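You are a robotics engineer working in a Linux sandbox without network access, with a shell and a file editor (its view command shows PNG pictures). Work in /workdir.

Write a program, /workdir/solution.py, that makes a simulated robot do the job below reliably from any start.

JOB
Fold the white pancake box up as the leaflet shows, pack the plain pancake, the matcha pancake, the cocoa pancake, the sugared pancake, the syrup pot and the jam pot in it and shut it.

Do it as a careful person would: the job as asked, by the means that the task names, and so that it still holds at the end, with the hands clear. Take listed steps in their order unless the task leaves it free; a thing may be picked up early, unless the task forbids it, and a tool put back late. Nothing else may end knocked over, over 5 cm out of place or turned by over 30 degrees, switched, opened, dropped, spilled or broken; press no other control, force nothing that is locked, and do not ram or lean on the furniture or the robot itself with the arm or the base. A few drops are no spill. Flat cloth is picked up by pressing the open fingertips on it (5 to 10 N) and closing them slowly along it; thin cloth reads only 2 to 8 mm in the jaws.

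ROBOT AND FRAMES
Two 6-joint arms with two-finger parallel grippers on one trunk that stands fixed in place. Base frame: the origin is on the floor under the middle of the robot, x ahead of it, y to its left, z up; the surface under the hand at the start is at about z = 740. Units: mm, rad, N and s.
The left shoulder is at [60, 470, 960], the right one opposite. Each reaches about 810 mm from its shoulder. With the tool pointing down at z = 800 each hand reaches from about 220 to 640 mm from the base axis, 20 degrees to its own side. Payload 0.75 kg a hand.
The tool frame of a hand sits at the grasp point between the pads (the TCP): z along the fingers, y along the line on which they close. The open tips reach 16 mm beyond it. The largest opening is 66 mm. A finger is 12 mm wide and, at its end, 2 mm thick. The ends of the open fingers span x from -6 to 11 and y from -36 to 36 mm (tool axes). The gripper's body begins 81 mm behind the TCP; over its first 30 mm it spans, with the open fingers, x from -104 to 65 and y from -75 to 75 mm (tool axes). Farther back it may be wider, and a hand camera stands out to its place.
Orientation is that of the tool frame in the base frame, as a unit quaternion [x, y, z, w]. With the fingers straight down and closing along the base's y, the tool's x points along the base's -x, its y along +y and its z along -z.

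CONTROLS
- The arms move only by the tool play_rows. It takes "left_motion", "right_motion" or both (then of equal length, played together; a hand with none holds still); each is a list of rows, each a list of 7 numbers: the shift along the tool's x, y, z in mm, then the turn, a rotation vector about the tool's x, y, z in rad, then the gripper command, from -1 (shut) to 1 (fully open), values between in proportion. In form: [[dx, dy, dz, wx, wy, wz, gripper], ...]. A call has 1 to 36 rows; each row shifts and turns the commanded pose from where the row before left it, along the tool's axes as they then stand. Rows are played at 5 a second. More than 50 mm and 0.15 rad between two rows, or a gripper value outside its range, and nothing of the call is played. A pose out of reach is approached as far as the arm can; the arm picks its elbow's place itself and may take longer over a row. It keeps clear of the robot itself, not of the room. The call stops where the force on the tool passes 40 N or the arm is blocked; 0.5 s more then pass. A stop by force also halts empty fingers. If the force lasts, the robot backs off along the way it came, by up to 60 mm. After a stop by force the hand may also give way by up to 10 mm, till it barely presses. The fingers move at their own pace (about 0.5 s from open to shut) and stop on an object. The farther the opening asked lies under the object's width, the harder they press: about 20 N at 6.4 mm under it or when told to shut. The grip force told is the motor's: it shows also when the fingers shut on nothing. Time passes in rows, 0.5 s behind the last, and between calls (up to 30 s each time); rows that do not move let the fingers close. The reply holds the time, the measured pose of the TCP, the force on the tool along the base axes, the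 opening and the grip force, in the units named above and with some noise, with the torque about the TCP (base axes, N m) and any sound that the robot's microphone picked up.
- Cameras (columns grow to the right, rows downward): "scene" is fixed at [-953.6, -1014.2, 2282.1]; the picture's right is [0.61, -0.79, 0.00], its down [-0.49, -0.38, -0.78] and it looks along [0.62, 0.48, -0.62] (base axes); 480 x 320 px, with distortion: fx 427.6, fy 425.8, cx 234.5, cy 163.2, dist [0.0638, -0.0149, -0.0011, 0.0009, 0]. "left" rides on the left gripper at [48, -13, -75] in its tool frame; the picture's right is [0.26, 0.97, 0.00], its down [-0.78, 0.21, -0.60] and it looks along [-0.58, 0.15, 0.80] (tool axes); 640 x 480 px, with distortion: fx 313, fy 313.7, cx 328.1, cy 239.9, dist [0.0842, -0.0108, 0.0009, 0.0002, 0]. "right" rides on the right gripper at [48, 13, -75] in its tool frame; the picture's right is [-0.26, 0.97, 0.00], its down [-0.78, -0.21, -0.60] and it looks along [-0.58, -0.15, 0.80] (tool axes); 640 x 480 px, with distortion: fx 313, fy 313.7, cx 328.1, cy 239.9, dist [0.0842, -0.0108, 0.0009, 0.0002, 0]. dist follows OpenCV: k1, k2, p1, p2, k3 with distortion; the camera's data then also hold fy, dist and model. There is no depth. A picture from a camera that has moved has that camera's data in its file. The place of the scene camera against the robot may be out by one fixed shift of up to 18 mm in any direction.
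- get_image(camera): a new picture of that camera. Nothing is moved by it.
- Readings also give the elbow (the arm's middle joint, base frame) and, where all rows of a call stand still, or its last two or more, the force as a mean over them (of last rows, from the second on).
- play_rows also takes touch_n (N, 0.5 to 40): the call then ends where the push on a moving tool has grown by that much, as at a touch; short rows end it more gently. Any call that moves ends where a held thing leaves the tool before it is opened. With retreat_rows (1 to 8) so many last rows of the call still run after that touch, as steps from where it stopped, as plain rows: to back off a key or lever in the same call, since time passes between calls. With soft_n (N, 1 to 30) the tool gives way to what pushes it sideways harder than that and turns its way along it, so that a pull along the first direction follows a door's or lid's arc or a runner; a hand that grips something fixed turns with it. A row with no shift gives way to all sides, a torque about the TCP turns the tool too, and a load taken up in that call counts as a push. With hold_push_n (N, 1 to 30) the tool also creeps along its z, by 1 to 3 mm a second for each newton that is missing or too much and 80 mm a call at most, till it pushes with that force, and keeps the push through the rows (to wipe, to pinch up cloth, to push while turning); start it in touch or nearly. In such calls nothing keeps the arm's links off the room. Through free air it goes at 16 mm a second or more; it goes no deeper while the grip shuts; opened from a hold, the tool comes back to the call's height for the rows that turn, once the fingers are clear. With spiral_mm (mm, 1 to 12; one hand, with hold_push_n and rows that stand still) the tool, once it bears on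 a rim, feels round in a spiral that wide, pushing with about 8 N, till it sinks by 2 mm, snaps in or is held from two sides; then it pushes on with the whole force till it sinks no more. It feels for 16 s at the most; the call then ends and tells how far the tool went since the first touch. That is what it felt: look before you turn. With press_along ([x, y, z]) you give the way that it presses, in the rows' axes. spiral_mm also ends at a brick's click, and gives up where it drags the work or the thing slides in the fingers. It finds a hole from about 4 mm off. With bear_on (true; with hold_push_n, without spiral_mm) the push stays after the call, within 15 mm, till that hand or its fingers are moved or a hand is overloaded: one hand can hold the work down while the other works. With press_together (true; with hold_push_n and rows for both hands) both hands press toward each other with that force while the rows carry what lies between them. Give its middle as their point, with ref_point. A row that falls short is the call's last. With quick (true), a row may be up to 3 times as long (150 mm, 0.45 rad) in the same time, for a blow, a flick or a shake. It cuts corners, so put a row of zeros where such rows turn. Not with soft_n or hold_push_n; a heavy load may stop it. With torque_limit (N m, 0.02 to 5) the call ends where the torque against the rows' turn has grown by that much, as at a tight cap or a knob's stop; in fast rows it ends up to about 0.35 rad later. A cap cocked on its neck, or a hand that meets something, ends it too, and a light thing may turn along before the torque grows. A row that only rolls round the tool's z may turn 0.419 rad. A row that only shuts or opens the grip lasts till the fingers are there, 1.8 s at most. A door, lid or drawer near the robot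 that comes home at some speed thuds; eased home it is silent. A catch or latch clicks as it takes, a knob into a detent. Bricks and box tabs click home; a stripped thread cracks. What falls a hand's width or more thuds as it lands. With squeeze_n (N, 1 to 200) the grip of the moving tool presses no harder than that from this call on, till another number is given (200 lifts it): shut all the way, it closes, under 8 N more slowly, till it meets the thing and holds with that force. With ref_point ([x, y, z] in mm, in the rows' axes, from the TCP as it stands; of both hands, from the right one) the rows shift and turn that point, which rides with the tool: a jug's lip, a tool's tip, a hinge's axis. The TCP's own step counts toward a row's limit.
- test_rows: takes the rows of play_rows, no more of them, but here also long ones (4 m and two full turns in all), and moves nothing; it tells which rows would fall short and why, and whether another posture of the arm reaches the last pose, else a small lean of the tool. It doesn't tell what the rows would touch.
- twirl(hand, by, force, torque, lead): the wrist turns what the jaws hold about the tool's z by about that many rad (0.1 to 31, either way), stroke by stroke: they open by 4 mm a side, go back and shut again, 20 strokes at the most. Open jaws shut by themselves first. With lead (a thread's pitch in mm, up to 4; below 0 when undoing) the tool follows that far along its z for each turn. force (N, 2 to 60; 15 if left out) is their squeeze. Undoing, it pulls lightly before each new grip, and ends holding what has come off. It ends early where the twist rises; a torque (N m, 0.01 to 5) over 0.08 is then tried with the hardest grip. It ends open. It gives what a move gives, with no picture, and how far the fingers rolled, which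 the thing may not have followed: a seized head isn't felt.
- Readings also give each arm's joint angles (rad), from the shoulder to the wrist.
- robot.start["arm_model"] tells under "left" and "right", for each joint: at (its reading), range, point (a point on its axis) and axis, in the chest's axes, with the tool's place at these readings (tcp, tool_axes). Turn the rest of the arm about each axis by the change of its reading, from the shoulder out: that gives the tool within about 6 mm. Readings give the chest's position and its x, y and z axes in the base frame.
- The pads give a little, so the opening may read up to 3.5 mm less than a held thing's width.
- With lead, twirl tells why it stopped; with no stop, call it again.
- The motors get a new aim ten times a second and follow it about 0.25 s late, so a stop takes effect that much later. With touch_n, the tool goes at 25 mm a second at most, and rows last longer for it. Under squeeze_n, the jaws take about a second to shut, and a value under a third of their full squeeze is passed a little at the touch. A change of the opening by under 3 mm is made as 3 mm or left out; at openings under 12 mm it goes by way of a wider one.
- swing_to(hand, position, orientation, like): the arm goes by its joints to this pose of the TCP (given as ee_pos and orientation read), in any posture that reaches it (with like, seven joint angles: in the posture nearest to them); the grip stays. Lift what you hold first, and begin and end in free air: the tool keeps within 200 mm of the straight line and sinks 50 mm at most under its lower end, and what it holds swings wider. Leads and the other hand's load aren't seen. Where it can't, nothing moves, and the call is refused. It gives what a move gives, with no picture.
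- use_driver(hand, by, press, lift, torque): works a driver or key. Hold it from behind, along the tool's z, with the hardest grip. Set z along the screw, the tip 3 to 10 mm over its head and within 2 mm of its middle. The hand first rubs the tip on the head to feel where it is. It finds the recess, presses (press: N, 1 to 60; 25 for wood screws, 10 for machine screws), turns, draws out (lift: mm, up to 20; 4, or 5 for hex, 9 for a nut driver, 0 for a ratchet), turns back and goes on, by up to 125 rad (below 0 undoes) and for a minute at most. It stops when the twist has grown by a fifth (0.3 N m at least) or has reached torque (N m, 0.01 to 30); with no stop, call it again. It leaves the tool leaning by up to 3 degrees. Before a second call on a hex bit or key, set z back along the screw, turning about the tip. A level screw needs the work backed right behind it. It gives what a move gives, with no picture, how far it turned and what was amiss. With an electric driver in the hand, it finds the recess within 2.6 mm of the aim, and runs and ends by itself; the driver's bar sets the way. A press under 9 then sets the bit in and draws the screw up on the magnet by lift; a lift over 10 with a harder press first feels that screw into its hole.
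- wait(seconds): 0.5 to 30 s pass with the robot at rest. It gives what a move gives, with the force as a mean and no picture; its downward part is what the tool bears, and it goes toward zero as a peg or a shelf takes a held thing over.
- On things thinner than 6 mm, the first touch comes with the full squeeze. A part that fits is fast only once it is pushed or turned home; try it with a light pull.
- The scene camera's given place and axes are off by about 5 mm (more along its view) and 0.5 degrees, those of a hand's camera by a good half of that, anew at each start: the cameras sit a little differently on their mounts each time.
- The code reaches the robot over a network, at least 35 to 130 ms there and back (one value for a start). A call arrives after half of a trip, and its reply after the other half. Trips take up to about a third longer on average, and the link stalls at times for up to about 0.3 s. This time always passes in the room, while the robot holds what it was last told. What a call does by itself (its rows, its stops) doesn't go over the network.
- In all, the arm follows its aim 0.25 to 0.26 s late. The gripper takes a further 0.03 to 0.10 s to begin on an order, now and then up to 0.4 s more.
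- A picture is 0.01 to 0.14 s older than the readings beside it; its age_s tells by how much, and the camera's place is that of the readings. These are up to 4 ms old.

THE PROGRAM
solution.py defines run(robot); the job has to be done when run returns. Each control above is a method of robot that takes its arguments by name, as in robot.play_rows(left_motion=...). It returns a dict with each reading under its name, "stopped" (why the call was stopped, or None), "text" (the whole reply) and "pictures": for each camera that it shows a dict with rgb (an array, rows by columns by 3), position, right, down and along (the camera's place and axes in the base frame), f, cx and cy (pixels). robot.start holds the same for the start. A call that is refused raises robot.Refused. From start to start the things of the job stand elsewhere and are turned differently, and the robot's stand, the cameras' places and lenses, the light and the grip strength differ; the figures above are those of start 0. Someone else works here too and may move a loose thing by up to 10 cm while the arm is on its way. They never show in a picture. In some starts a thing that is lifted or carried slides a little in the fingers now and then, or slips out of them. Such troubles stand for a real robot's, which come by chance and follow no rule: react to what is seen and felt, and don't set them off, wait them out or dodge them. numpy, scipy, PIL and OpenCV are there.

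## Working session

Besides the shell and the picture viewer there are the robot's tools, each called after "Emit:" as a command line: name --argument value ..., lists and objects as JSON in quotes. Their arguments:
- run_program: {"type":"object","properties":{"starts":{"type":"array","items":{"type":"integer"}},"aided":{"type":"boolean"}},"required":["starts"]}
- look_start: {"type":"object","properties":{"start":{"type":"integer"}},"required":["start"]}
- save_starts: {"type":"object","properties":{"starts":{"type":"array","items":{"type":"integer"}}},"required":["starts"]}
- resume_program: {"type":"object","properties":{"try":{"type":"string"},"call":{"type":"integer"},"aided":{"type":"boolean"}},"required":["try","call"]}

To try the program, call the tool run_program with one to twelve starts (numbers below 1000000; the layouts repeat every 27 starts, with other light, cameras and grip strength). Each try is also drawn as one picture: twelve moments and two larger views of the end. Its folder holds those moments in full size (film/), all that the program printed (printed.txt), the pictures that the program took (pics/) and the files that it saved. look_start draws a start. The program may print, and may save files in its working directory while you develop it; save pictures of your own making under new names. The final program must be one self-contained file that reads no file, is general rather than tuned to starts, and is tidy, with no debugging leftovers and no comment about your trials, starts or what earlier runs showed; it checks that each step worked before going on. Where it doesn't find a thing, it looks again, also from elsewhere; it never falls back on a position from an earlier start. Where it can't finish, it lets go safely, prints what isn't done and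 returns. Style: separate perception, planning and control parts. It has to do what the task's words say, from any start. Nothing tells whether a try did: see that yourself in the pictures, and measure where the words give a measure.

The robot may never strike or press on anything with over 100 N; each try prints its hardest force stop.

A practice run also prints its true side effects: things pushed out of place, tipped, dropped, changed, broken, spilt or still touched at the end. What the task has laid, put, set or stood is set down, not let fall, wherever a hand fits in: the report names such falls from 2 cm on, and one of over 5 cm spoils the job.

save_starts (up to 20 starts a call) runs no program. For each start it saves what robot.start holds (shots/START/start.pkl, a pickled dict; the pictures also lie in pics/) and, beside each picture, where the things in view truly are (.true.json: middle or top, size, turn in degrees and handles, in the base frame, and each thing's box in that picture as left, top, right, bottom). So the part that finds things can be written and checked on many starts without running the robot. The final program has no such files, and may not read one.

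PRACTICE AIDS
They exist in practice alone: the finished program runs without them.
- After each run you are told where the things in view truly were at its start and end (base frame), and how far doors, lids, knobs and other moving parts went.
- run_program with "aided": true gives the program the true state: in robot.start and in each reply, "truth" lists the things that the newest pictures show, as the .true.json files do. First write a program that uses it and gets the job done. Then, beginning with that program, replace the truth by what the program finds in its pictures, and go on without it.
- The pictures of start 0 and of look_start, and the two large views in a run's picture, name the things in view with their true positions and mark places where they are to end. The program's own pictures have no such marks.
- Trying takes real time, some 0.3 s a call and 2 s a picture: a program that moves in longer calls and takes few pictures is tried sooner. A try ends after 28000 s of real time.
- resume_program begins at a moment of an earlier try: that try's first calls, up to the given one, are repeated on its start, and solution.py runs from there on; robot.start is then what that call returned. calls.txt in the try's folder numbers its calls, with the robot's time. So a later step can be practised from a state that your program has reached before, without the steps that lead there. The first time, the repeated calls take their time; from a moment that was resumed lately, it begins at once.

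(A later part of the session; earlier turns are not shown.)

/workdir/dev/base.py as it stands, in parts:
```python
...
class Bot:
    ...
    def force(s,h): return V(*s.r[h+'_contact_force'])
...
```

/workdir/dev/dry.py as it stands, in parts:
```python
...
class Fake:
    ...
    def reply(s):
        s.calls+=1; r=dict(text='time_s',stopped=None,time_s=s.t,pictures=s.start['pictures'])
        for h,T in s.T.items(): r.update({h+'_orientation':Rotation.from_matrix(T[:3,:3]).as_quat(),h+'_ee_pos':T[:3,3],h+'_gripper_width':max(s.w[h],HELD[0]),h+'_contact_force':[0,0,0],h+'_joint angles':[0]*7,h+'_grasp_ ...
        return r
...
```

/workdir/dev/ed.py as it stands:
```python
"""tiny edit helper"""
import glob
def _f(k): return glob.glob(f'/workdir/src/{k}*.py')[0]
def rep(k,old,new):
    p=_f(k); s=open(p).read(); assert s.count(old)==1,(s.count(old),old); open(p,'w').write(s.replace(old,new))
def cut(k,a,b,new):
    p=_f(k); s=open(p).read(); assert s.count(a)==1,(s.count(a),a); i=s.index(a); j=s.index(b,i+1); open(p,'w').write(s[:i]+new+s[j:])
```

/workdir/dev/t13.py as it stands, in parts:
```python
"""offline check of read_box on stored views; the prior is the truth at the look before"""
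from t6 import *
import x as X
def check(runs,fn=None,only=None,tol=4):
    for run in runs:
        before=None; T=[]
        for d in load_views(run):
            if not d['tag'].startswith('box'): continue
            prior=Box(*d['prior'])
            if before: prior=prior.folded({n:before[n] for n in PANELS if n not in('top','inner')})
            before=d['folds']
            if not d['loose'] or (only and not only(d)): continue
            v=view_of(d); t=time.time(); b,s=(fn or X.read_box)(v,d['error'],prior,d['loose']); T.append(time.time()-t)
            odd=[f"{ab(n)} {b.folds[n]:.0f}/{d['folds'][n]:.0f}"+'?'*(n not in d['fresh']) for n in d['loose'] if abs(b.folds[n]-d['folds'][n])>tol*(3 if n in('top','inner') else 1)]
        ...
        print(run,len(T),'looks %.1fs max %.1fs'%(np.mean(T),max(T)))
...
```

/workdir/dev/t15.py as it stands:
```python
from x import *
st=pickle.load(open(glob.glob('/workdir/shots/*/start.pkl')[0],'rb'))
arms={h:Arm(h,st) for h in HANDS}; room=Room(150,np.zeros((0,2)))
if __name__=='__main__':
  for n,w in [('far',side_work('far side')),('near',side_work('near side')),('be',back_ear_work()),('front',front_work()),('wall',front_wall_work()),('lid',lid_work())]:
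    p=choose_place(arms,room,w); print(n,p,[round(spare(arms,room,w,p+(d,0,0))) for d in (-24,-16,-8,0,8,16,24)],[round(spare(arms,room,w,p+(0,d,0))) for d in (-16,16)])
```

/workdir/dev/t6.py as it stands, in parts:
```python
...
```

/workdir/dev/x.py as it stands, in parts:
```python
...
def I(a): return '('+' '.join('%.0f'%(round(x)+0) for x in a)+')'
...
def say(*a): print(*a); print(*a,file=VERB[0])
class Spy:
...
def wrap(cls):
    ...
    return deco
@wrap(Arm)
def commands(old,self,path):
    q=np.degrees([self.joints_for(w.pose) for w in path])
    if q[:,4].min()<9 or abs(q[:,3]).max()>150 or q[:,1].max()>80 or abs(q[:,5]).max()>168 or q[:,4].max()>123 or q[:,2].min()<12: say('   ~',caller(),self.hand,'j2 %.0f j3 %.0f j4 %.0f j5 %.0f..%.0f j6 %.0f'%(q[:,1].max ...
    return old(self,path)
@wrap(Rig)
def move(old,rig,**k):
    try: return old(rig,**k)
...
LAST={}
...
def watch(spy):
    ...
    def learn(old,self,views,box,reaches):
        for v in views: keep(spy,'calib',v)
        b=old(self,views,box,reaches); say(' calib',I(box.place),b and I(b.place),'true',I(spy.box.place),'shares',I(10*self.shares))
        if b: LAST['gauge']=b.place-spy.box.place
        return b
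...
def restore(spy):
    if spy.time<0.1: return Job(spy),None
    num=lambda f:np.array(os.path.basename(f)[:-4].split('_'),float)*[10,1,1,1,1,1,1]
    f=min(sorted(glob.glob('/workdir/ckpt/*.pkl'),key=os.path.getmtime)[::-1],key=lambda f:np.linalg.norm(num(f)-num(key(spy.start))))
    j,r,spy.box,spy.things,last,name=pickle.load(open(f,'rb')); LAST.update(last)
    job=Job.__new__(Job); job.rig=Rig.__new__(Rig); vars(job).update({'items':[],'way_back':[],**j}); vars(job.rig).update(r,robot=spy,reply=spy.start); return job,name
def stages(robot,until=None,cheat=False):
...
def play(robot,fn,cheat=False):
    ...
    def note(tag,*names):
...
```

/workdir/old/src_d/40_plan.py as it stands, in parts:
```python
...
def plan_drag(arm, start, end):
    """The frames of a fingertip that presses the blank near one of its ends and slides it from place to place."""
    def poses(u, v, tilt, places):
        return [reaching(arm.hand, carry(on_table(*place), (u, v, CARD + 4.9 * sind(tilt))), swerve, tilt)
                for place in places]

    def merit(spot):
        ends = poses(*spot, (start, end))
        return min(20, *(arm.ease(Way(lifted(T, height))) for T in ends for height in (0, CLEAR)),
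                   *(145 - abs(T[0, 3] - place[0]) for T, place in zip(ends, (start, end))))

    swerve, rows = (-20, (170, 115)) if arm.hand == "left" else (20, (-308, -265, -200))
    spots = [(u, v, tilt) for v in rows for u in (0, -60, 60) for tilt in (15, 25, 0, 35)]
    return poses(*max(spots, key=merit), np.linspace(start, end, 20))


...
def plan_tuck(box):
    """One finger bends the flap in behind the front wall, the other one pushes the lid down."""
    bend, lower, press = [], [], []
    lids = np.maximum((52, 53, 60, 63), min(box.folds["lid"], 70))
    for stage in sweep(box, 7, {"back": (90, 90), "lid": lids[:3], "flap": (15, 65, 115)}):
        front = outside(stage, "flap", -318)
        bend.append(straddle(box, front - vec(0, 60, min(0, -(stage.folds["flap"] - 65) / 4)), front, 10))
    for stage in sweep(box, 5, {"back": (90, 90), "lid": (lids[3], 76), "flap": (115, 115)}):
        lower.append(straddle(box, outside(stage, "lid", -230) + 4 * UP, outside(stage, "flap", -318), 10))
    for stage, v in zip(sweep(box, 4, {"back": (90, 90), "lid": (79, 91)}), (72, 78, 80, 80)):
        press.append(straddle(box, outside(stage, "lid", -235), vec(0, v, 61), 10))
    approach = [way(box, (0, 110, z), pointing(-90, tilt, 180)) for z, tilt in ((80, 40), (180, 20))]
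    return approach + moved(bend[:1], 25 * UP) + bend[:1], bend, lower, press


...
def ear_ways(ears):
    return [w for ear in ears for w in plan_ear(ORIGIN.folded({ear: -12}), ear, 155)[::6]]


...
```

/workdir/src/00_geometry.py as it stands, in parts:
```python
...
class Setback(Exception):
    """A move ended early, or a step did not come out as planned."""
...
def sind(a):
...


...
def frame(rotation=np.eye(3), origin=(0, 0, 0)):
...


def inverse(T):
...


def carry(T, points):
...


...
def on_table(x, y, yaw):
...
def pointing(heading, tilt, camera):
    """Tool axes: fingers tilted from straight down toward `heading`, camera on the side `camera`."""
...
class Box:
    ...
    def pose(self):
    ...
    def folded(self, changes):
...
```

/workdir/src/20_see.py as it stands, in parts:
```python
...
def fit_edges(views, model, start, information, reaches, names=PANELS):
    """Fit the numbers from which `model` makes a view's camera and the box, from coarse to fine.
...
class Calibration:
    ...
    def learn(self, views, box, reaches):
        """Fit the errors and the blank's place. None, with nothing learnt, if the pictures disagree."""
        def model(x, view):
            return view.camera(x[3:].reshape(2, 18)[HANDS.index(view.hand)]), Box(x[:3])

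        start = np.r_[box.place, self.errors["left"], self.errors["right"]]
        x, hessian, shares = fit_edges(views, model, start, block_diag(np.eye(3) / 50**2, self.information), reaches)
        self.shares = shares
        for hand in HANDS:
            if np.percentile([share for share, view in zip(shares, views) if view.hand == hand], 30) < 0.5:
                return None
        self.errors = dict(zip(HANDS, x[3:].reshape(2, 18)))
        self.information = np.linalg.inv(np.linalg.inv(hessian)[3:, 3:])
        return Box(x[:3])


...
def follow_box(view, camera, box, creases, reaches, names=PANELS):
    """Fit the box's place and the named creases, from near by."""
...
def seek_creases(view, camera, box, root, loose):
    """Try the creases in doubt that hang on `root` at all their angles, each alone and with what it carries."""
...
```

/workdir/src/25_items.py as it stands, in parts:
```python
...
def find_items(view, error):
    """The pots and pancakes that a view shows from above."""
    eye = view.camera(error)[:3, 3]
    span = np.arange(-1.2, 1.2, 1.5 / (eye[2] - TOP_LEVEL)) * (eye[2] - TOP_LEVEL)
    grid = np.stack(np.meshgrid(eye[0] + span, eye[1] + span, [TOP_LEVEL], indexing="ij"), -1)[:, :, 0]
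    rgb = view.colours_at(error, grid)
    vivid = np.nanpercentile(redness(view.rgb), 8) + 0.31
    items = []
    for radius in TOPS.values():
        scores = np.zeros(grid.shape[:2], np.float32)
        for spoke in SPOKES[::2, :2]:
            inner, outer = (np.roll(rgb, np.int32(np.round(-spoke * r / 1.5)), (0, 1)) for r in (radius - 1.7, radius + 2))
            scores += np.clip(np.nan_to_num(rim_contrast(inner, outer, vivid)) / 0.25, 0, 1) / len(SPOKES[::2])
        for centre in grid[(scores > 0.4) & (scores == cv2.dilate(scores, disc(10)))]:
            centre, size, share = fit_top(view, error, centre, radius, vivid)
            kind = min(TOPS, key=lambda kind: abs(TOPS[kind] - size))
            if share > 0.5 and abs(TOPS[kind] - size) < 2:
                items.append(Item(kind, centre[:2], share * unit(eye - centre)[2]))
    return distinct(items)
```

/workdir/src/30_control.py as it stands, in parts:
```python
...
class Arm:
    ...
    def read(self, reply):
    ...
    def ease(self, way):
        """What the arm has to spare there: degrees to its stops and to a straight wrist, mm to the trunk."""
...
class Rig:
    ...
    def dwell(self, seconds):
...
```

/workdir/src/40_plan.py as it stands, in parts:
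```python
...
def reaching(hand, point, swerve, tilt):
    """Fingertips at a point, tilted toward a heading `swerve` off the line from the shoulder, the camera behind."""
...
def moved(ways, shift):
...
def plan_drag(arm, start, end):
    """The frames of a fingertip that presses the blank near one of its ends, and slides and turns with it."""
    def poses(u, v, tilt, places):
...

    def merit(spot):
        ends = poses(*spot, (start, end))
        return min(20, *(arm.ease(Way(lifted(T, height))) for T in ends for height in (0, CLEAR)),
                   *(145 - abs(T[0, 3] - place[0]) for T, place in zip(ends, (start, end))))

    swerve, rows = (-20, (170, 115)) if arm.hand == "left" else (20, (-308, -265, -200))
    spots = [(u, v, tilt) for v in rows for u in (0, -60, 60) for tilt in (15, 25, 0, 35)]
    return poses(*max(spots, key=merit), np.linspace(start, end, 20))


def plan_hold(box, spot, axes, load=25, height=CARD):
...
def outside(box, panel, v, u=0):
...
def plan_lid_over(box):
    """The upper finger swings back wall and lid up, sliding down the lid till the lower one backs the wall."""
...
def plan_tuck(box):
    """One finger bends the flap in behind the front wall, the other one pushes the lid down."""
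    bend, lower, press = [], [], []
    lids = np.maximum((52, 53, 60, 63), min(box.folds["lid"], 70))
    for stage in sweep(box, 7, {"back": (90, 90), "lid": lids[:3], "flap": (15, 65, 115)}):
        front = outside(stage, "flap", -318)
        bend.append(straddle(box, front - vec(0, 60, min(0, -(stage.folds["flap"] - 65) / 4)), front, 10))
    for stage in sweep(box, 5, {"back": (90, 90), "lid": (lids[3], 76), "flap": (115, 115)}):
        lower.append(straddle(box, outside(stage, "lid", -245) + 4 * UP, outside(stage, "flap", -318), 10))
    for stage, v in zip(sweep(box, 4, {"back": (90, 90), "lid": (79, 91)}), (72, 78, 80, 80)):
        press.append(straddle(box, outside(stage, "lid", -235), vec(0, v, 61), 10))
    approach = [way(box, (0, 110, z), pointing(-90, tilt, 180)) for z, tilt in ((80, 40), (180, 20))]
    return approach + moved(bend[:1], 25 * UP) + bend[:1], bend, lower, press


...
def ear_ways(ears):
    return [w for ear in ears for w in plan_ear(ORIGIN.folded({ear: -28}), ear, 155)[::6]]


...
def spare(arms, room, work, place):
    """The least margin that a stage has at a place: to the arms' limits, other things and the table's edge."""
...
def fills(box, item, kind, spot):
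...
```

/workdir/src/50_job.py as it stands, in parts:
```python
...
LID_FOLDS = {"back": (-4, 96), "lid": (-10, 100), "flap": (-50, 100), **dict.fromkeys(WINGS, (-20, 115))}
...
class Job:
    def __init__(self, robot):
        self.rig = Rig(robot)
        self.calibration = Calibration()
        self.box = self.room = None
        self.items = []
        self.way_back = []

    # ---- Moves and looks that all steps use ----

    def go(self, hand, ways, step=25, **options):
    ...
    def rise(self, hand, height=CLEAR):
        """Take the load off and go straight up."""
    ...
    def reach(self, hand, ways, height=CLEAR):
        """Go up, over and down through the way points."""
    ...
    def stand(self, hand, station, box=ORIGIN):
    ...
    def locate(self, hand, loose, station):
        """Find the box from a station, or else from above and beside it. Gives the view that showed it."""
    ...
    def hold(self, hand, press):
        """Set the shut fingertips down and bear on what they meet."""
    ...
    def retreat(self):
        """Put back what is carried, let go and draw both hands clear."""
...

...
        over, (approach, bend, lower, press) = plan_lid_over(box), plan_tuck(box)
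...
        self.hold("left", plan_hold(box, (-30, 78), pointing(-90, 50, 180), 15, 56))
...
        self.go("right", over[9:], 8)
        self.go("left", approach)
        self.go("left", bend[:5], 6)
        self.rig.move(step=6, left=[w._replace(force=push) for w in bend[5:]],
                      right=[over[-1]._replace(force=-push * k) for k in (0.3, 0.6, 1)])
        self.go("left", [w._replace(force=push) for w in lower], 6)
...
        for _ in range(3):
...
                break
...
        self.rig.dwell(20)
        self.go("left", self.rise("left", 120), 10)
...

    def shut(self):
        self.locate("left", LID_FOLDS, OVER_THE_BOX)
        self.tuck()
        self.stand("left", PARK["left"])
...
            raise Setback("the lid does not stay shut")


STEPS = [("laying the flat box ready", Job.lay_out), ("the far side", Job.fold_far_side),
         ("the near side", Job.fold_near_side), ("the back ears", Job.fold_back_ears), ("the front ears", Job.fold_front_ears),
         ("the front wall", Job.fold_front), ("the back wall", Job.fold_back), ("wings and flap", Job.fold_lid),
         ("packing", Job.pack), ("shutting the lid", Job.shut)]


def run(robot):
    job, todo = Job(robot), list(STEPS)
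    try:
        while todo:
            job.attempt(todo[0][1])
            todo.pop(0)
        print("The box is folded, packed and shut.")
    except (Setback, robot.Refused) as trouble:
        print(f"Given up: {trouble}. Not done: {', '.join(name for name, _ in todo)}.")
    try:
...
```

```bash
cd /workdir/dev; grep -E 'shut:' ../runs/072_start33/verb.txt | cut -c1-160; python - <<'E'
from ed import *
cut('50','    def shut(self):','STEPS = ','''    def tuck(self):
        """The right hand swings the lid over and backs the box, the left one leads the flap in and presses the lid home."""
        box, arm = self.box, self.rig.arms["left"]
        over, (approach, bend, lower, press) = plan_lid_over(box), plan_tuck(box)
        push = box.pose[:3, :3] @ (0, -4, 0)
        self.hold("left", plan_hold(box, (-30, 78), pointing(-90, 50, 180), 15, 56))
        self.reach("right", moved(over[:1], 15 * push) + over[:9], OVERHEAD)
        self.go("right", over[9:], 8)
        self.go("left", approach)
        self.go("left", bend[:5], 6)
        self.rig.move(step=6, left=[w._replace(force=push) for w in bend[5:]],
                      right=[over[-1]._replace(force=-push * k) for k in (0.3, 0.6, 1)])
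        self.go("left", [w._replace(force=push) for w in lower], 6)
        self.rig.move(step=6, left=press, right=over[-1:])
        for _ in range(3):
            self.go("left", [press[-1], press[-1]._replace(force=-12 * UP)], 6)
            if arm.tip[2, 3] < press[-1].pose[2, 3] + 4:
                break
            self.go("left", 3 * [Way(frame(origin=-push) @ arm.tip, OPEN)], 6)  # frees jaws that are wedged on the lid
        self.rig.dwell(20)
        self.go("left", self.rise("left", 120), 10)
        self.go("right", moved(over[-1:], 15 * push + 20 * UP), 10)

    def shut(self):
        self.locate("left", LID_FOLDS, OVER_THE_BOX)
        self.tuck()
        self.stand("left", PARK["left"])
        self.box = self.box.folded(dict.fromkeys(LID_FOLDS, 90))
        self.locate("right", {name: LID_FOLDS[name] for name in ("back", "lid")}, FROM_BEHIND)
        if self.box.folds["back"] + self.box.folds["lid"] < 175:
            raise Setback("the lid does not stay shut")


''')
rep('40','outside(stage, "lid", -230) + 4 * UP','outside(stage, "lid", -245) + 4 * UP')
rep('40','ORIGIN.folded({ear: -12})','ORIGIN.folded({ear: -28})')
rep('40','''        return [reaching(arm.hand, carry(on_table(*place), (u, v, CARD + 4.9 * sind(tilt))), swerve, tilt)
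                for place in places]
''','''        midway = on_table(*np.add(start, end) / 2)
        touch = reaching(arm.hand, carry(midway, (u, v, CARD + 4.9 * sind(tilt))), swerve, tilt)
        return [on_table(*place) @ inverse(midway) @ touch for place in places]
''')
rep('40','near one of its ends and slides it from place to place."""','near one of its ends, and slides and turns with it."""')
E
python t15.py
cat > e3.py <<'E'
import x
from x import *
ST=[(0,-135,205,90,15,-90),(0,-175,185,90,20,-90)]
def views(job):
    for st in ST:
        job.box=job.box.folded({**dict.fromkeys(LID_FOLDS,90)})
        job.locate('right',{n:LID_FOLDS[n] for n in('back','lid')},st); T=job.rig.robot.box.folds
        say(st,'%.1f %.1f / %.1f %.1f'%(job.box.folds['back'],job.box.folds['lid'],T['back'],T['lid']))
def go(job,note):
    pt=x.plan_tuck
    def short(box):
        a,b,l,p=pt(box); return a,b,l,p[:2]
    x.plan_tuck=short
    job.locate("left", LID_FOLDS, OVER_THE_BOX)
    gg=job.go
    job.go=lambda h,w,*a,**k: gg(h,[q._replace(force=np.zeros(3)) if q.force[2]==-12 else q for q in w],*a,**k)
    job.tuck(); job.go=gg; job.stand('left',PARK['left'])
    note('shut','back','lid','flap'); views(job)
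    for up in (9,6,3,0):
        job.stand('right',PARK['right'])
        press=pt(job.box)[3]
        job.reach('left',moved(press[-1:],35*UP),130); job.go('left',moved([press[-1]],up*UP) if up else [press[-1]._replace(force=-12*UP)],6); note('press','back','lid','flap'); job.rig.dwell(10)
        job.stand('left',PARK['left']); views(job)
def run(robot): x.play(robot,go)
E
```

```text
1130 shut:450 r (5 -76 74) e(2 2 2) F(2 0 -1) w66 (353 -16 1) front 89 top 85 inner 94 back 90 lid 28 nfe 90 nbe 90 fbe 90
1132 shut:451 r (5 -64 63) e(1 0 0) F(-1 -2 2) w66 (353 -16 1) front 89 top 85 inner 94 back 90 lid 53 flap 56 nfe 90 fbe 90
1136 shut:452 l (5 27 163) e(0 -1 0) F(1 0 1) w60 (353 -9 0) back 90 lid 49 flap 56 nbe 90 nw 88 fs 89 fbe 90 fw 87
1139 shut:453 l (4 31 123) e(1 0 0) F(0 1 0) w60 (354 -14 0) top 85 inner 94 back 88 lid 58 flap 81 nbe 90 fbe 90 fw 88
1141 shut:454 l (8 19 108) e(-4 -6 5) F(1 3 2) w61 (351 -13 1) top 85 back 88 lid 58 flap 124 nbe 90 nw 88 fbe 90 fw 88
1141 shut:454 r (7 -67 63) e(-2 3 1) F(0 -4 0) w66 (351 -13 1) top 85 back 88 lid 58 flap 124 nbe 90 nw 88 fbe 90 fw 88
1144 shut:456 l (9 29 73) e(-6 -9 7) F(0 1 1) w57 (350 -11 1) front 90 top 85 inner 94 back 90 lid 67 flap 127 nbe 90 fbe 90
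1148 shut:457 l (4 39 59) e(-1 -11 22) F(-1 0 21) w66 (354 -8 0) tilt 2 front 90 top 85 inner 94 back 86 lid 81 flap 105 nbe 89 fbe 89
1148 shut:457 r (5 -72 63) e(0 3 1) F(1 1 0) w66 (354 -8 0) tilt 2 front 90 top 85 inner 94 back 86 lid 81 flap 105 nbe 89 fbe 89
1172 shut:459 l (4 39 120) e(-1 0 -1) F(3 -5 0) w62 (354 -8 0) front 90 top 85 inner 94 back 84 lid 65 flap 71 nbe 89 fbe 89
1174 shut:460 r (5 -132 83) e(0 0 -1) F(0 0 -1) w66 (354 -8 0) front 90 top 85 inner 94 back 84 lid 65 flap 71 nbe 89 fbe 89
far [ 392. -135.    0.] [38, 33, 26, 19, 10, -3, -7] [20, 6]
near [ 420. -135.    0.] [1, 9, 17, 17, 12, 8, 2] [5, 18]
be [ 400. -125.    0.] [8, 16, 24, 29, 31, 32, 32] [26, 29]
front [ 390. -120.    0.] [-6, 2, 10, 14, 15, 9, 0] [12, 16]
wall [ 390. -120.    0.] [33, 38, 38, 33, 26, 19, 10] [22, 23]
lid [360. -20.   0.] [32, 29, 27, 25, 17, 6, -7] [23, 19]
```

Emit:
resume_program --try "071_start33" --call 355 --aided true

```text
start 33: the program ran to its end; ended at 1317 s after 60 calls; force stops 0; side effects: none; picture: runs/073_start33/film.png
truly, at the start (base frame, mm): white pancake box middle [363.0, -101.0, 741.0], turned 178.0 degrees; plain pancake middle [502.0, 243.0, 756.0], turned -121.0 degrees; white pancake box inside top [363.0, -103.0, 743.0], turned 178.0 degrees; matcha pancake middle [546.0, 317.0, 756.0], turned -41.0 degrees; cocoa pancake middle [424.0, 289.0, 756.0], turned 39.0 degrees; sugared pancake middle [469.0, 363.0, 756.0], turned 119.0 degrees; syrup pot middle [347.0, 335.0, 756.0], turned 59.0 degrees; jam pot middle [391.0, 409.0, 756.0], turned 59.0 degrees; white pancake box right front ear middle [239.0, 11.0, 741.0], turned to -0.0 degrees (shut 90.0, open 0.0); white pancake box wall top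 middle [368.0, 37.0, 741.0], turned to -0.0 degrees (shut 90.0, open 0.0); white pancake box front wall middle [367.0, 7.0, 741.0], turned to -0.0 degrees (shut 90.0, open 0.0); white pancake box inner wall middle [369.0, 67.0, 741.0], turned to -0.0 degrees (shut 90.0, open 0.0); white pancake box right side middle [235.0, -97.0, 741.0], turned to 0.0 degrees (shut 90.0, open 0.0); white pancake box left front ear middle [495.0, 3.0, 741.0], turned to -0.0 degrees (shut 90.0, open 0.0); white pancake box right back ear middle [232.0, -204.0, 741.0], turned to 0.0 degrees (shut 90.0, open 0.0); white pancake box left side middle [491.0, -105.0, 741.0], turned to 0.0 degrees (shut 90.0, open 0.0)
truly, at the end (base frame, mm): white pancake box middle [352.0, -13.0, 741.0], turned -179.0 degrees; white pancake box back wall middle [354.0, -96.0, 768.0], turned to 87.7 degrees (shut 90.0, open 0.0); white pancake box lid middle [352.0, -20.0, 791.0], turned to 94.7 degrees (shut 90.0, open 0.0); white pancake box left lid wing middle [450.0, -15.0, 771.0], turned to 88.1 degrees (shut 90.0, open 0.0); white pancake box right side middle [250.0, -16.0, 768.0], turned to 89.7 degrees (shut 90.0, open 0.0); white pancake box left side middle [453.0, -11.0, 768.0], turned to 89.7 degrees (shut 90.0, open 0.0); white pancake box wall top middle [350.0, 65.0, 795.0], turned to 84.9 degrees (shut 90.0, open 0.0); steel tray middle [445.0, 327.0, 746.0], turned 59.0 degrees; white pancake box inner wall middle [350.0, 61.0, 769.0], turned to 94.3 degrees (shut 90.0, open 0.0); white pancake box front wall middle [350.0, 69.0, 768.0], turned to 89.5 degrees (shut 90.0, open 0.0)
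truly, parts that move: white pancake box right front ear turns from 90 (shut) to 0 (open) degrees: -0 at the start, -0 to 89.6 on the way, 89.6 at the end; white pancake box wall top turns from 90 (shut) to 0 (open) degrees: -0 at the start, -0 to 84.9 on the way, 84.9 at the end; white pancake box front wall turns from 90 (shut) to 0 (open) degrees: -0 at the start, -0 to 89.5 on the way, 89.5 at the end; white pancake box inner wall turns from 90 (shut) to 0 (open) degrees: -0 at the start, -0 to 94.3 on the way, 94.3 at the end; white pancake box right side turns from 90 (shut) to 0 (open) degrees: 0 at the start, 0 to 89.7 on the way, 89.7 at the end; white pancake box left front ear turns from 90 (shut) to 0 (open) degrees: -0 at the start, -0 to -0 on the way, -0 at the end; white pancake box right back ear turns from 90 (shut) to 0 (open) degrees: 0 at the start, 0 to 90 on the way, 89.5 at the end; white pancake box left side turns from 90 (shut) to 0 (open) degrees: 0 at the start, 0 to 89.7 on the way, 89.7 at the end
```

```bash
cd /workdir; dev/lg 1; grep -E 'tuck:|lambda' runs/073_start33/verb.txt | cut -c1-160
```

```text
== 073_start33
shut l(-15 380 262)F(1 0 1)w65.5 r(5 -127 82)F(1 2 -1)w66.0 (351 -12 1)  back 86.8 lid 83.5 flap 92.5
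 odd 1183 r d(4 17 -2) s0.56 lid 90/84
(0, -135, 205, 90, 15, -90) 85.3 90.1 / 86.8 83.5
 odd 1186 r d(5 26 -3) s0.56 lid 92/84
(0, -175, 185, 90, 20, -90) 83.6 92.3 / 86.8 83.5
press l(13 73 70)F(-2 2 0)w61.5 r(-27 -388 260)F(0 0 -1)w66.0 (351 -12 1)  back 87.1 lid 89.1 flap 89.9
(0, -135, 205, 90, 15, -90) 87.2 90.0 / 87.4 89.1
(0, -175, 185, 90, 20, -90) 86.1 90.7 / 87.4 89.1
press l(4 48 65)F(-1 2 -1)w61.5 r(-29 -387 260)F(0 0 -1)w66.0 (351 -12 1)  back 86.7 lid 90.3 flap 89.1
(0, -135, 205, 90, 15, -90) 86.7 91.1 / 87.4 90.3
(0, -175, 185, 90, 20, -90) 86.7 91.2 / 87.4 90.3
press l(4 47 63)F(0 -1 1)w61.5 r(-28 -387 259)F(-2 -1 -1)w66.0 (351 -12 1)  back 86.9 lid 91.6 flap 88.0
(0, -135, 205, 90, 15, -90) 86.7 89.4 / 87.5 91.6
(0, -175, 185, 90, 20, -90) 87.3 91.4 / 87.5 91.6
press l(2 52 57)F(-4 5 11)w60.4 r(-28 -389 261)F(1 0 -1)w66.0 (351 -12 1)  back 87.5 lid 94.8 flap 85.0
(0, -135, 205, 90, 15, -90) 87.0 90.0 / 87.7 94.7
(0, -175, 185, 90, 20, -90) 86.2 91.8 / 87.7 94.7


1130 tuck:450 r (5 -76 74) e(2 2 2) F(1 0 0) w66 (353 -16 1) front 89 top 85 inner 94 back 90 lid 28 nfe 90 nbe 90 fbe 90
1132 tuck:451 r (5 -64 63) e(1 0 0) F(0 -2 2) w66 (353 -16 1) front 90 top 85 inner 94 back 90 lid 53 flap 56 nfe 90 fbe 90
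1136 tuck:452 l (6 28 163) e(0 -1 0) F(0 1 -1) w60 (352 -11 0) back 90 lid 51 flap 56 nbe 90 nw 88 fs 89 fbe 90 fw 87
1139 tuck:453 l (5 31 123) e(2 -1 2) F(2 -3 2) w60 (353 -14 0) top 85 inner 94 back 87 lid 59 flap 80 nbe 89 fbe 89 fw 88
1141 tuck:454 l (8 19 108) e(-2 -4 4) F(1 2 2) w61 (351 -13 2) top 85 inner 94 back 87 lid 61 flap 123 nbe 89 fbe 89 fw 88
1141 tuck:454 r (6 -67 63) e(0 3 1) F(1 -4 0) w66 (351 -13 2) top 85 inner 94 back 87 lid 61 flap 123 nbe 89 fbe 89 fw 88
1144 tuck:456 l (11 36 75) e(-5 -7 6) F(-1 1 0) w44 (349 -11 2) front 90 top 85 inner 94 back 89 lid 70 flap 128 nbe 90 fbe 90
1148 tuck:457 l (8 41 65) e(-1 -3 3) F(-2 2 0) w61 (351 -12 1) front 90 top 85 inner 94 back 87 lid 84 flap 93 nbe 89 fbe 89
1148 tuck:457 r (7 -68 63) e(1 3 2) F(1 0 -1) w66 (351 -12 1) front 90 top 85 inner 94 back 87 lid 84 flap 93 nbe 89 fbe 89
1149 tuck:459 l (8 41 65) e(-1 -3 4) F(-1 1 0) w60 (351 -12 1) front 90 top 85 inner 94 back 87 lid 84 flap 93 nbe 89 fbe 89
1172 tuck:464 l (8 41 120) e(-1 -2 -1) F(1 -2 -1) w60 (351 -12 1) front 90 top 85 inner 94 back 87 lid 84 flap 92 nbe 89 fbe 89
1175 tuck:465 r (6 -128 83) e(-1 1 -2) F(2 1 -1) w66 (351 -12 1) front 90 top 85 inner 94 back 87 lid 84 flap 92 nbe 89 fbe 89
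```

```bash
cd /workdir/dev; python - <<'E'
from t15 import *
for p in ((360,-20,0),(336,-44,0),(336,4,0)):
  for st in [(-105,20,175,0,15,180),(-80,70,165,-30,15,150),FROM_THE_FRONT]:
    print(p,st,round(arms['left'].ease(way(Box(p),st[:3],pointing(*st[3:])))))
s=open('e3.py').read()
s=s.replace("ST=[(0,-135,205,90,15,-90),(0,-175,185,90,20,-90)]","ST=[(-105,20,175,0,15,180),(-80,70,165,-30,15,150),OVER_THE_BOX,FROM_THE_FRONT]").replace("job.locate('right'","job.locate('left'").replace("job.stand('left',PARK['left'])","job.stand('right',PARK['right'])").replace("(9,6,3,0)","(16,10,0)")
open('e3.py','w').write(s)
E
```

```text
(360, -20, 0) (-105, 20, 175, 0, 15, 180) 72
(360, -20, 0) (-80, 70, 165, -30, 15, 150) 99
(360, -20, 0) (0, 145, 205, -90, 15, 90) 100
(336, -44, 0) (-105, 20, 175, 0, 15, 180) 63
(336, -44, 0) (-80, 70, 165, -30, 15, 150) 96
(336, -44, 0) (0, 145, 205, -90, 15, 90) 99
(336, 4, 0) (-105, 20, 175, 0, 15, 180) 87
(336, 4, 0) (-80, 70, 165, -30, 15, 150) 94
(336, 4, 0) (0, 145, 205, -90, 15, 90) 109
```

Emit:
resume_program --try "071_start33" --call 355 --aided true

```text
start 33: the program ran to its end; ended at 1303 s after 71 calls; force stops 0; side effects: none; picture: runs/074_start33/film.png
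truly, at the start (base frame, mm): white pancake box middle [363.0, -101.0, 741.0], turned 178.0 degrees; plain pancake middle [502.0, 243.0, 756.0], turned -121.0 degrees; white pancake box inside top [363.0, -103.0, 743.0], turned 178.0 degrees; matcha pancake middle [546.0, 317.0, 756.0], turned -41.0 degrees; cocoa pancake middle [424.0, 289.0, 756.0], turned 39.0 degrees; sugared pancake middle [469.0, 363.0, 756.0], turned 119.0 degrees; syrup pot middle [347.0, 335.0, 756.0], turned 59.0 degrees; jam pot middle [391.0, 409.0, 756.0], turned 59.0 degrees; white pancake box right front ear middle [239.0, 11.0, 741.0], turned to -0.0 degrees (shut 90.0, open 0.0); white pancake box wall top middle [368.0, 37.0, 741.0], turned to -0.0 degrees (shut 90.0, open 0.0); white pancake box front wall middle [367.0, 7.0, 741.0], turned to -0.0 degrees (shut 90.0, open 0.0); white pancake box inner wall middle [369.0, 67.0, 741.0], turned to -0.0 degrees (shut 90.0, open 0.0); white pancake box right side middle [235.0, -97.0, 741.0], turned to 0.0 degrees (shut 90.0, open 0.0); white pancake box left front ear middle [495.0, 3.0, 741.0], turned to -0.0 degrees (shut 90.0, open 0.0); white pancake box right back ear middle [232.0, -204.0, 741.0], turned to 0.0 degrees (shut 90.0, open 0.0); white pancake box left side middle [491.0, -105.0, 741.0], turned to 0.0 degrees (shut 90.0, open 0.0)
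truly, at the end (base frame, mm): white pancake box middle [353.0, -13.0, 741.0], turned -180.0 degrees; white pancake box wall top middle [353.0, 66.0, 795.0], turned to 84.9 degrees (shut 90.0, open 0.0); white pancake box front wall middle [353.0, 69.0, 768.0], turned to 89.5 degrees (shut 90.0, open 0.0); white pancake box inner wall middle [353.0, 62.0, 769.0], turned to 94.3 degrees (shut 90.0, open 0.0); white pancake box lid flap middle [353.0, 57.0, 766.0], turned to 85.1 degrees (shut 90.0, open 0.0); white pancake box lid middle [353.0, -20.0, 791.0], turned to 94.7 degrees (shut 90.0, open 0.0); white pancake box left lid wing middle [451.0, -17.0, 771.0], turned to 88.1 degrees (shut 90.0, open 0.0); white pancake box left side middle [455.0, -12.0, 768.0], turned to 89.7 degrees (shut 90.0, open 0.0); white pancake box right side middle [252.0, -13.0, 768.0], turned to 89.7 degrees (shut 90.0, open 0.0); white pancake box back wall middle [354.0, -95.0, 768.0], turned to 87.7 degrees (shut 90.0, open 0.0); steel tray middle [445.0, 327.0, 746.0], turned 59.0 degrees
truly, parts that move: white pancake box right front ear turns from 90 (shut) to 0 (open) degrees: -0 at the start, -0 to 89.6 on the way, 89.6 at the end; white pancake box wall top turns from 90 (shut) to 0 (open) degrees: -0 at the start, -0 to 85 on the way, 84.9 at the end; white pancake box front wall turns from 90 (shut) to 0 (open) degrees: -0 at the start, -0 to 89.5 on the way, 89.5 at the end; white pancake box inner wall turns from 90 (shut) to 0 (open) degrees: -0 at the start, -0 to 94.3 on the way, 94.3 at the end; white pancake box right side turns from 90 (shut) to 0 (open) degrees: 0 at the start, 0 to 89.7 on the way, 89.7 at the end; white pancake box left front ear turns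 from 90 (shut) to 0 (open) degrees: -0 at the start, -0 to -0 on the way, -0 at the end; white pancake box right back ear turns from 90 (shut) to 0 (open) degrees: 0 at the start, 0 to 90 on the way, 89.5 at the end; white pancake box left side turns from 90 (shut) to 0 (open) degrees: 0 at the start, 0 to 89.7 on the way, 89.7 at the end
```

```bash
cd /workdir; dev/lg 1
```

```text
== 074_start33
shut l(5 39 120)F(0 -1 -1)w60.9 r(-22 -387 259)F(0 0 0)w66.0 (353 -12 0)  back 86.7 lid 84.2 flap 92.3
(-105, 20, 175, 0, 15, 180) 87.8 83.8 / 86.9 84.2
(-80, 70, 165, -30, 15, 150) 86.7 85.0 / 86.9 84.2
(-40, 70, 180, 0, 8, 90) 87.5 83.7 / 86.9 84.2
(0, 145, 205, -90, 15, 90) 88.5 83.0 / 86.9 84.2
press l(4 47 76)F(-1 1 0)w61.9 r(-23 -388 259)F(1 0 1)w66.0 (353 -12 0)  back 87.0 lid 84.9 flap 92.1
(-105, 20, 175, 0, 15, 180) 87.7 84.5 / 87.0 84.9
(-80, 70, 165, -30, 15, 150) 86.9 85.5 / 87.0 84.9
(-40, 70, 180, 0, 8, 90) 87.8 84.2 / 87.0 84.9
(0, 145, 205, -90, 15, 90) 88.2 84.1 / 87.0 84.9
press l(5 47 70)F(-1 1 0)w61.9 r(-23 -388 260)F(1 1 0)w66.0 (353 -12 0)  back 87.3 lid 88.1 flap 90.6
(-105, 20, 175, 0, 15, 180) 88.1 87.7 / 87.3 88.0
(-80, 70, 165, -30, 15, 150) 88.5 87.6 / 87.3 88.0
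(-40, 70, 180, 0, 8, 90) 87.9 87.7 / 87.3 88.0
(0, 145, 205, -90, 15, 90) 88.9 86.8 / 87.3 88.0
press l(2 51 57)F(-2 4 13)w60.4 r(-23 -389 260)F(0 -1 0)w66.0 (353 -12 0)  back 87.7 lid 94.8 flap 85.0
(-105, 20, 175, 0, 15, 180) 88.7 91.5 / 87.7 94.7
(-80, 70, 165, -30, 15, 150) 88.6 91.7 / 87.7 94.7
(-40, 70, 180, 0, 8, 90) 88.6 91.6 / 87.6 94.7
 odd 1302 l d(0 0 0) s0.88 lid 88/95
(0, 145, 205, -90, 15, 90) 89.1 88.1 / 87.7 94.7
```

```bash
cd /workdir/dev; python - <<'E'
from ed import *
cut('50','    def tuck(self):','STEPS = ','''    def tuck(self):
        """The right hand swings the lid over and backs the box; the left one leads the flap in."""
        over, (approach, bend, lower, press) = plan_lid_over(self.box), plan_tuck(self.box)
        push = self.box.pose[:3, :3] @ (0, -4, 0)
        self.hold("left", plan_hold(self.box, (-30, 78), pointing(-90, 50, 180), 15, 56))
        self.reach("right", moved(over[:1], 15 * push) + over[:9], OVERHEAD)
        self.go("right", over[9:], 8)
        self.go("left", approach)
        self.go("left", bend[:5], 6)
        self.rig.move(step=6, left=[w._replace(force=push) for w in bend[5:]],
                      right=[over[-1]._replace(force=-push * k) for k in (0.3, 0.6, 1)])
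        self.go("left", [w._replace(force=push) for w in lower], 6)
        self.rig.move(step=6, left=press, right=over[-1:])
        self.press_lid(press[-1])
        self.go("right", moved(over[-1:], 15 * push + 20 * UP), 10)
        self.stand("right", PARK["right"])

    def press_lid(self, press):
        arm = self.rig.arms["left"]
        for _ in range(3):
            self.go("left", [press, press._replace(force=-12 * UP)], 6)
            if arm.tip[2, 3] < press.pose[2, 3] + 4:
                self.rig.dwell(20)
                break
            slack = moved([Way(arm.tip, OPEN)], 8 * self.box.pose[:3, 1] + 5 * UP)
            self.go("left", 3 * slack, 6)  # frees jaws that are wedged on the lid's front edge
        self.go("left", self.rise("left", 120), 10)

    def gape(self):
        """By how many degrees the lid is seen to stand open."""
        self.locate("left", LID_FOLDS, OVER_THE_BOX)
        return 180 - self.box.folds["back"] - self.box.folds["lid"]

    def shut(self):
        if self.gape() > 14:
            self.tuck()
        else:
            press = plan_tuck(self.box)[-1][-1]
            self.reach("left", moved([press], 40 * UP), 130)
            self.press_lid(press)
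        self.box = self.box.folded(dict.fromkeys(LID_FOLDS, 90))
        if self.gape() > 3:
            raise Setback("the lid does not stay shut")


''')
E
sed -n '/def bring/,/def prepare/p' ../src/50_job.py
```

```text
    def bring(self, work):
        """Move the box to where the hands can do a stage of the work."""
        place = choose_place(self.rig.arms, self.room, work)
        best = min(14, spare(self.rig.arms, self.room, work, place))
        for attempt in range(6):
            x, y, yaw = self.box.place
            enough = min(best / 2, best - 4) - attempt
            if abs(yaw) < 8 and spare(self.rig.arms, self.room, work, self.box.place) > enough:
                return
            if self.box.folds["far side"] > 65:
                self.take_side("far side", place)
            elif abs(yaw) > 10:  # pressed at both ends, the blank would hardly turn
                self.drag((x, min(y, place[1]), 0), ("right",))
            else:
                self.drag(place, HANDS)
            self.locate("right", {}, FROM_BEHIND)
        raise Setback("the box does not come within reach")

    def prepare(self, hand, loose, work, spot):
```

```bash
cd /workdir/dev; python - <<'E'
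from ed import *
rep('50','''        self.way_back = []

    # ---- Moves''','''        self.way_back = []
        self.retrying = False

    # ---- Moves''')
rep('50','''        for _ in range(3):
            try:
                return step(self)
            except Setback:
                self.retreat()
''','''        self.retrying = False
        for _ in range(3):
            try:
                return step(self)
            except Setback:
                self.retrying = True
                self.retreat()
''')
rep('50','''        """Move the box to where the hands can do a stage of the work."""
''','''        """Move the box to where the hands can do a stage of the work; after a setback, to the very best place."""
''')
rep('50','''            enough = min(best / 2, best - 4) - attempt
            if abs(yaw) < 8 and spare(self.rig.arms, self.room, work, self.box.place) > enough:
                return
''','''            roomy = spare(self.rig.arms, self.room, work, self.box.place) > min(best / 2, best - 4) - attempt
            doubted = self.retrying and attempt == 0 and np.hypot(x - place[0], y - place[1]) > 12
            if abs(yaw) < 8 and roomy and not doubted:
                return
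''')
E
cd ..; awk 'length>120{print FILENAME":"FNR": "$0}' src/*.py; cat src/*.py > /tmp/s.py; python -m pyflakes /tmp/s.py 2>&1 | head; python - <<'E'
import re,ast
s=open('/tmp/s.py').read()
names=set()
for n in ast.walk(ast.parse(s)):
    if isinstance(n,(ast.FunctionDef,ast.ClassDef)): names.add(n.name)
    if isinstance(n,ast.Name) and isinstance(n.ctx,ast.Store): names.add(n.id)
    if isinstance(n,ast.Attribute) and isinstance(n.ctx,ast.Store): names.add(n.attr)
print([n for n in names if len(re.findall(r'\b'+n+r'\b',s))<2])
E
grep -n '\.force\b' /tmp/s.py | head -30
```

```text
src/20_see.py:275:     return follow_box(view, camera, seek_creases(view, camera, box, "base", loose), list(loose), (8, 8, 6, 6, 4, 4, 3, 3))
src/20_see.py:294: GRID = np.stack(np.meshgrid(np.arange(100, 800, CELL), np.arange(-700, 600, CELL), [TABLE + CARD], indexing="ij"), -1)[:, :, 0]
src/25_items.py:59:             inner, outer = (np.roll(rgb, np.int32(np.round(-spoke * r / 1.5)), (0, 1)) for r in (radius - 1.7, radius + 2))
src/30_control.py:56:         return min(3 * (82 - q[1]), 1.5 * (q[2] - 14), 170 - abs(q[3]), 2 * (q[4] - 7), 2 * (126 - q[4]), 173 - abs(q[5]),
src/40_plan.py:280:     return Work([plan_hold(ORIGIN, (0, 55), HOLDING["left"])], ear_ways(BACK_EARS), [(130, 140), (100, 190)], (400, -125))
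src/50_job.py:436:             free = [(kind, spot) for kind, spot in SPOTS if not any(fills(self.box, item, kind, spot) for item in self.items)]
src/50_job.py:494:          ("the near side", Job.fold_near_side), ("the back ears", Job.fold_back_ears), ("the front ears", Job.fold_front_ears),
python3.13: No module named pyflakes
['run']
635:        self.force = vec(*reply[self.hand + "_contact_force"])
657:        command = self.lead(self.joints_for(way.pose), way.force)
669:            out.append((self.lead(q, way.force), way.grip))
672:        return out + [out[-1], (self.lead(before, self.goal.force), self.goal.grip)]
682:            count = int(max(shift / step, turn / min(0.13, step / 110), np.linalg.norm(way.force - last.force) / 7)) + 1
689:                path.append(Way(pose, way.grip, last.force + t * (way.force - last.force)))
742:            if arm.goal.pose[2, 3] > TABLE + 90 and not arm.goal.force.any():
1272:        return goal._replace(force=raised(force, goal.force[2]))
1282:        self.rig.move(step=12, **{hand: swing, holder: [self.brace(holder, -0.7 * swing[0].force)]})
1303:        for hand in sorted(("right", "left"), key=lambda hand: self.rig.arms[hand].goal.force.any()):
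1474:            if arm.width > 10.5 or arm.goal.force.any():
```

```bash
cd /workdir/dev; python - <<'E'
from ed import *
rep('20','''    return follow_box(view, camera, seek_creases(view, camera, box, "base", loose), list(loose), (8, 8, 6, 6, 4, 4, 3, 3))
''','''    box = seek_creases(view, camera, box, "base", loose)
    return follow_box(view, camera, box, list(loose), (8, 8, 6, 6, 4, 4, 3, 3))
''')
rep('20','''GRID = np.stack(np.meshgrid(np.arange(100, 800, CELL), np.arange(-700, 600, CELL), [TABLE + CARD], indexing="ij"), -1)[:, :, 0]
''','''

def level_grid(xs, ys, z):
    return np.stack(np.meshgrid(xs, ys, [z], indexing="ij"), -1)[:, :, 0]


GRID = level_grid(np.arange(100, 800, CELL), np.arange(-700, 600, CELL), TABLE + CARD)
''')
rep('25','''np.stack(np.meshgrid(eye[0] + span, eye[1] + span, [TOP_LEVEL], indexing="ij"), -1)[:, :, 0]''','level_grid(eye[0] + span, eye[1] + span, TOP_LEVEL)')
rep('25','''(0, 1)) for r in (radius - 1.7, radius + 2))''','''(0, 1))
                            for r in (radius - 1.7, radius + 2))''')
rep('30','''2 * (126 - q[4]), 173 - abs(q[5]),
                   *(x''','''2 * (126 - q[4]),
                   173 - abs(q[5]), *(x''')
rep('30','''        self.force = vec(*reply[self.hand + "_contact_force"])
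''','')
rep('20','''        self.shares = shares
''','')
rep('40','''[(130, 140), (100, 190)], (400, -125))''','''[(130, 140), (100, 190)],
                (400, -125))''')
rep('50','''            free = [(kind, spot) for kind, spot in SPOTS if not any(fills(self.box, item, kind, spot) for item in self.items)]
''','''            free = [spot for spot in SPOTS if not any(fills(self.box, item, *spot) for item in self.items)]
''')
cut('50','STEPS = ','def run','''STEPS = [
    ("laying the flat box ready", Job.lay_out),
    ("the far side", Job.fold_far_side),
    ("the near side", Job.fold_near_side),
    ("the back ears", Job.fold_back_ears),
    ("the front ears", Job.fold_front_ears),
    ("the front wall", Job.fold_front),
    ("the back wall", Job.fold_back),
    ("wings and flap", Job.fold_lid),
    ("packing", Job.pack),
    ("shutting the lid", Job.shut),
]


''')
s=open('x.py').read()
s=s.replace("@wrap(Rig)\ndef move","@wrap(Arm)\ndef read(old,self,reply): old(self,reply); self.force=vec(*reply[self.hand+'_contact_force'])\n_fe=fit_edges\ndef fit_edges(*a):\n    r=_fe(*a); LAST['shares']=r[2]; return r\n@wrap(Rig)\ndef move").replace("I(10*self.shares)","I(10*LAST['shares'])").replace("{'items':[],","{'retrying':False,'items':[],")
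open('x.py','w').write(s)
E
cd ..; dev/stub end False; cd dev; python -c "import x; print(x.GRID.shape)"; python t13.py 071_start33 2>&1 | tail -3
```

```text
(140, 260, 3)
071_start33 848 l s0.86 flap 50/56
071_start33 978 l s0.88 flap 52/56
071_start33 30 looks 2.0s max 3.7s
```

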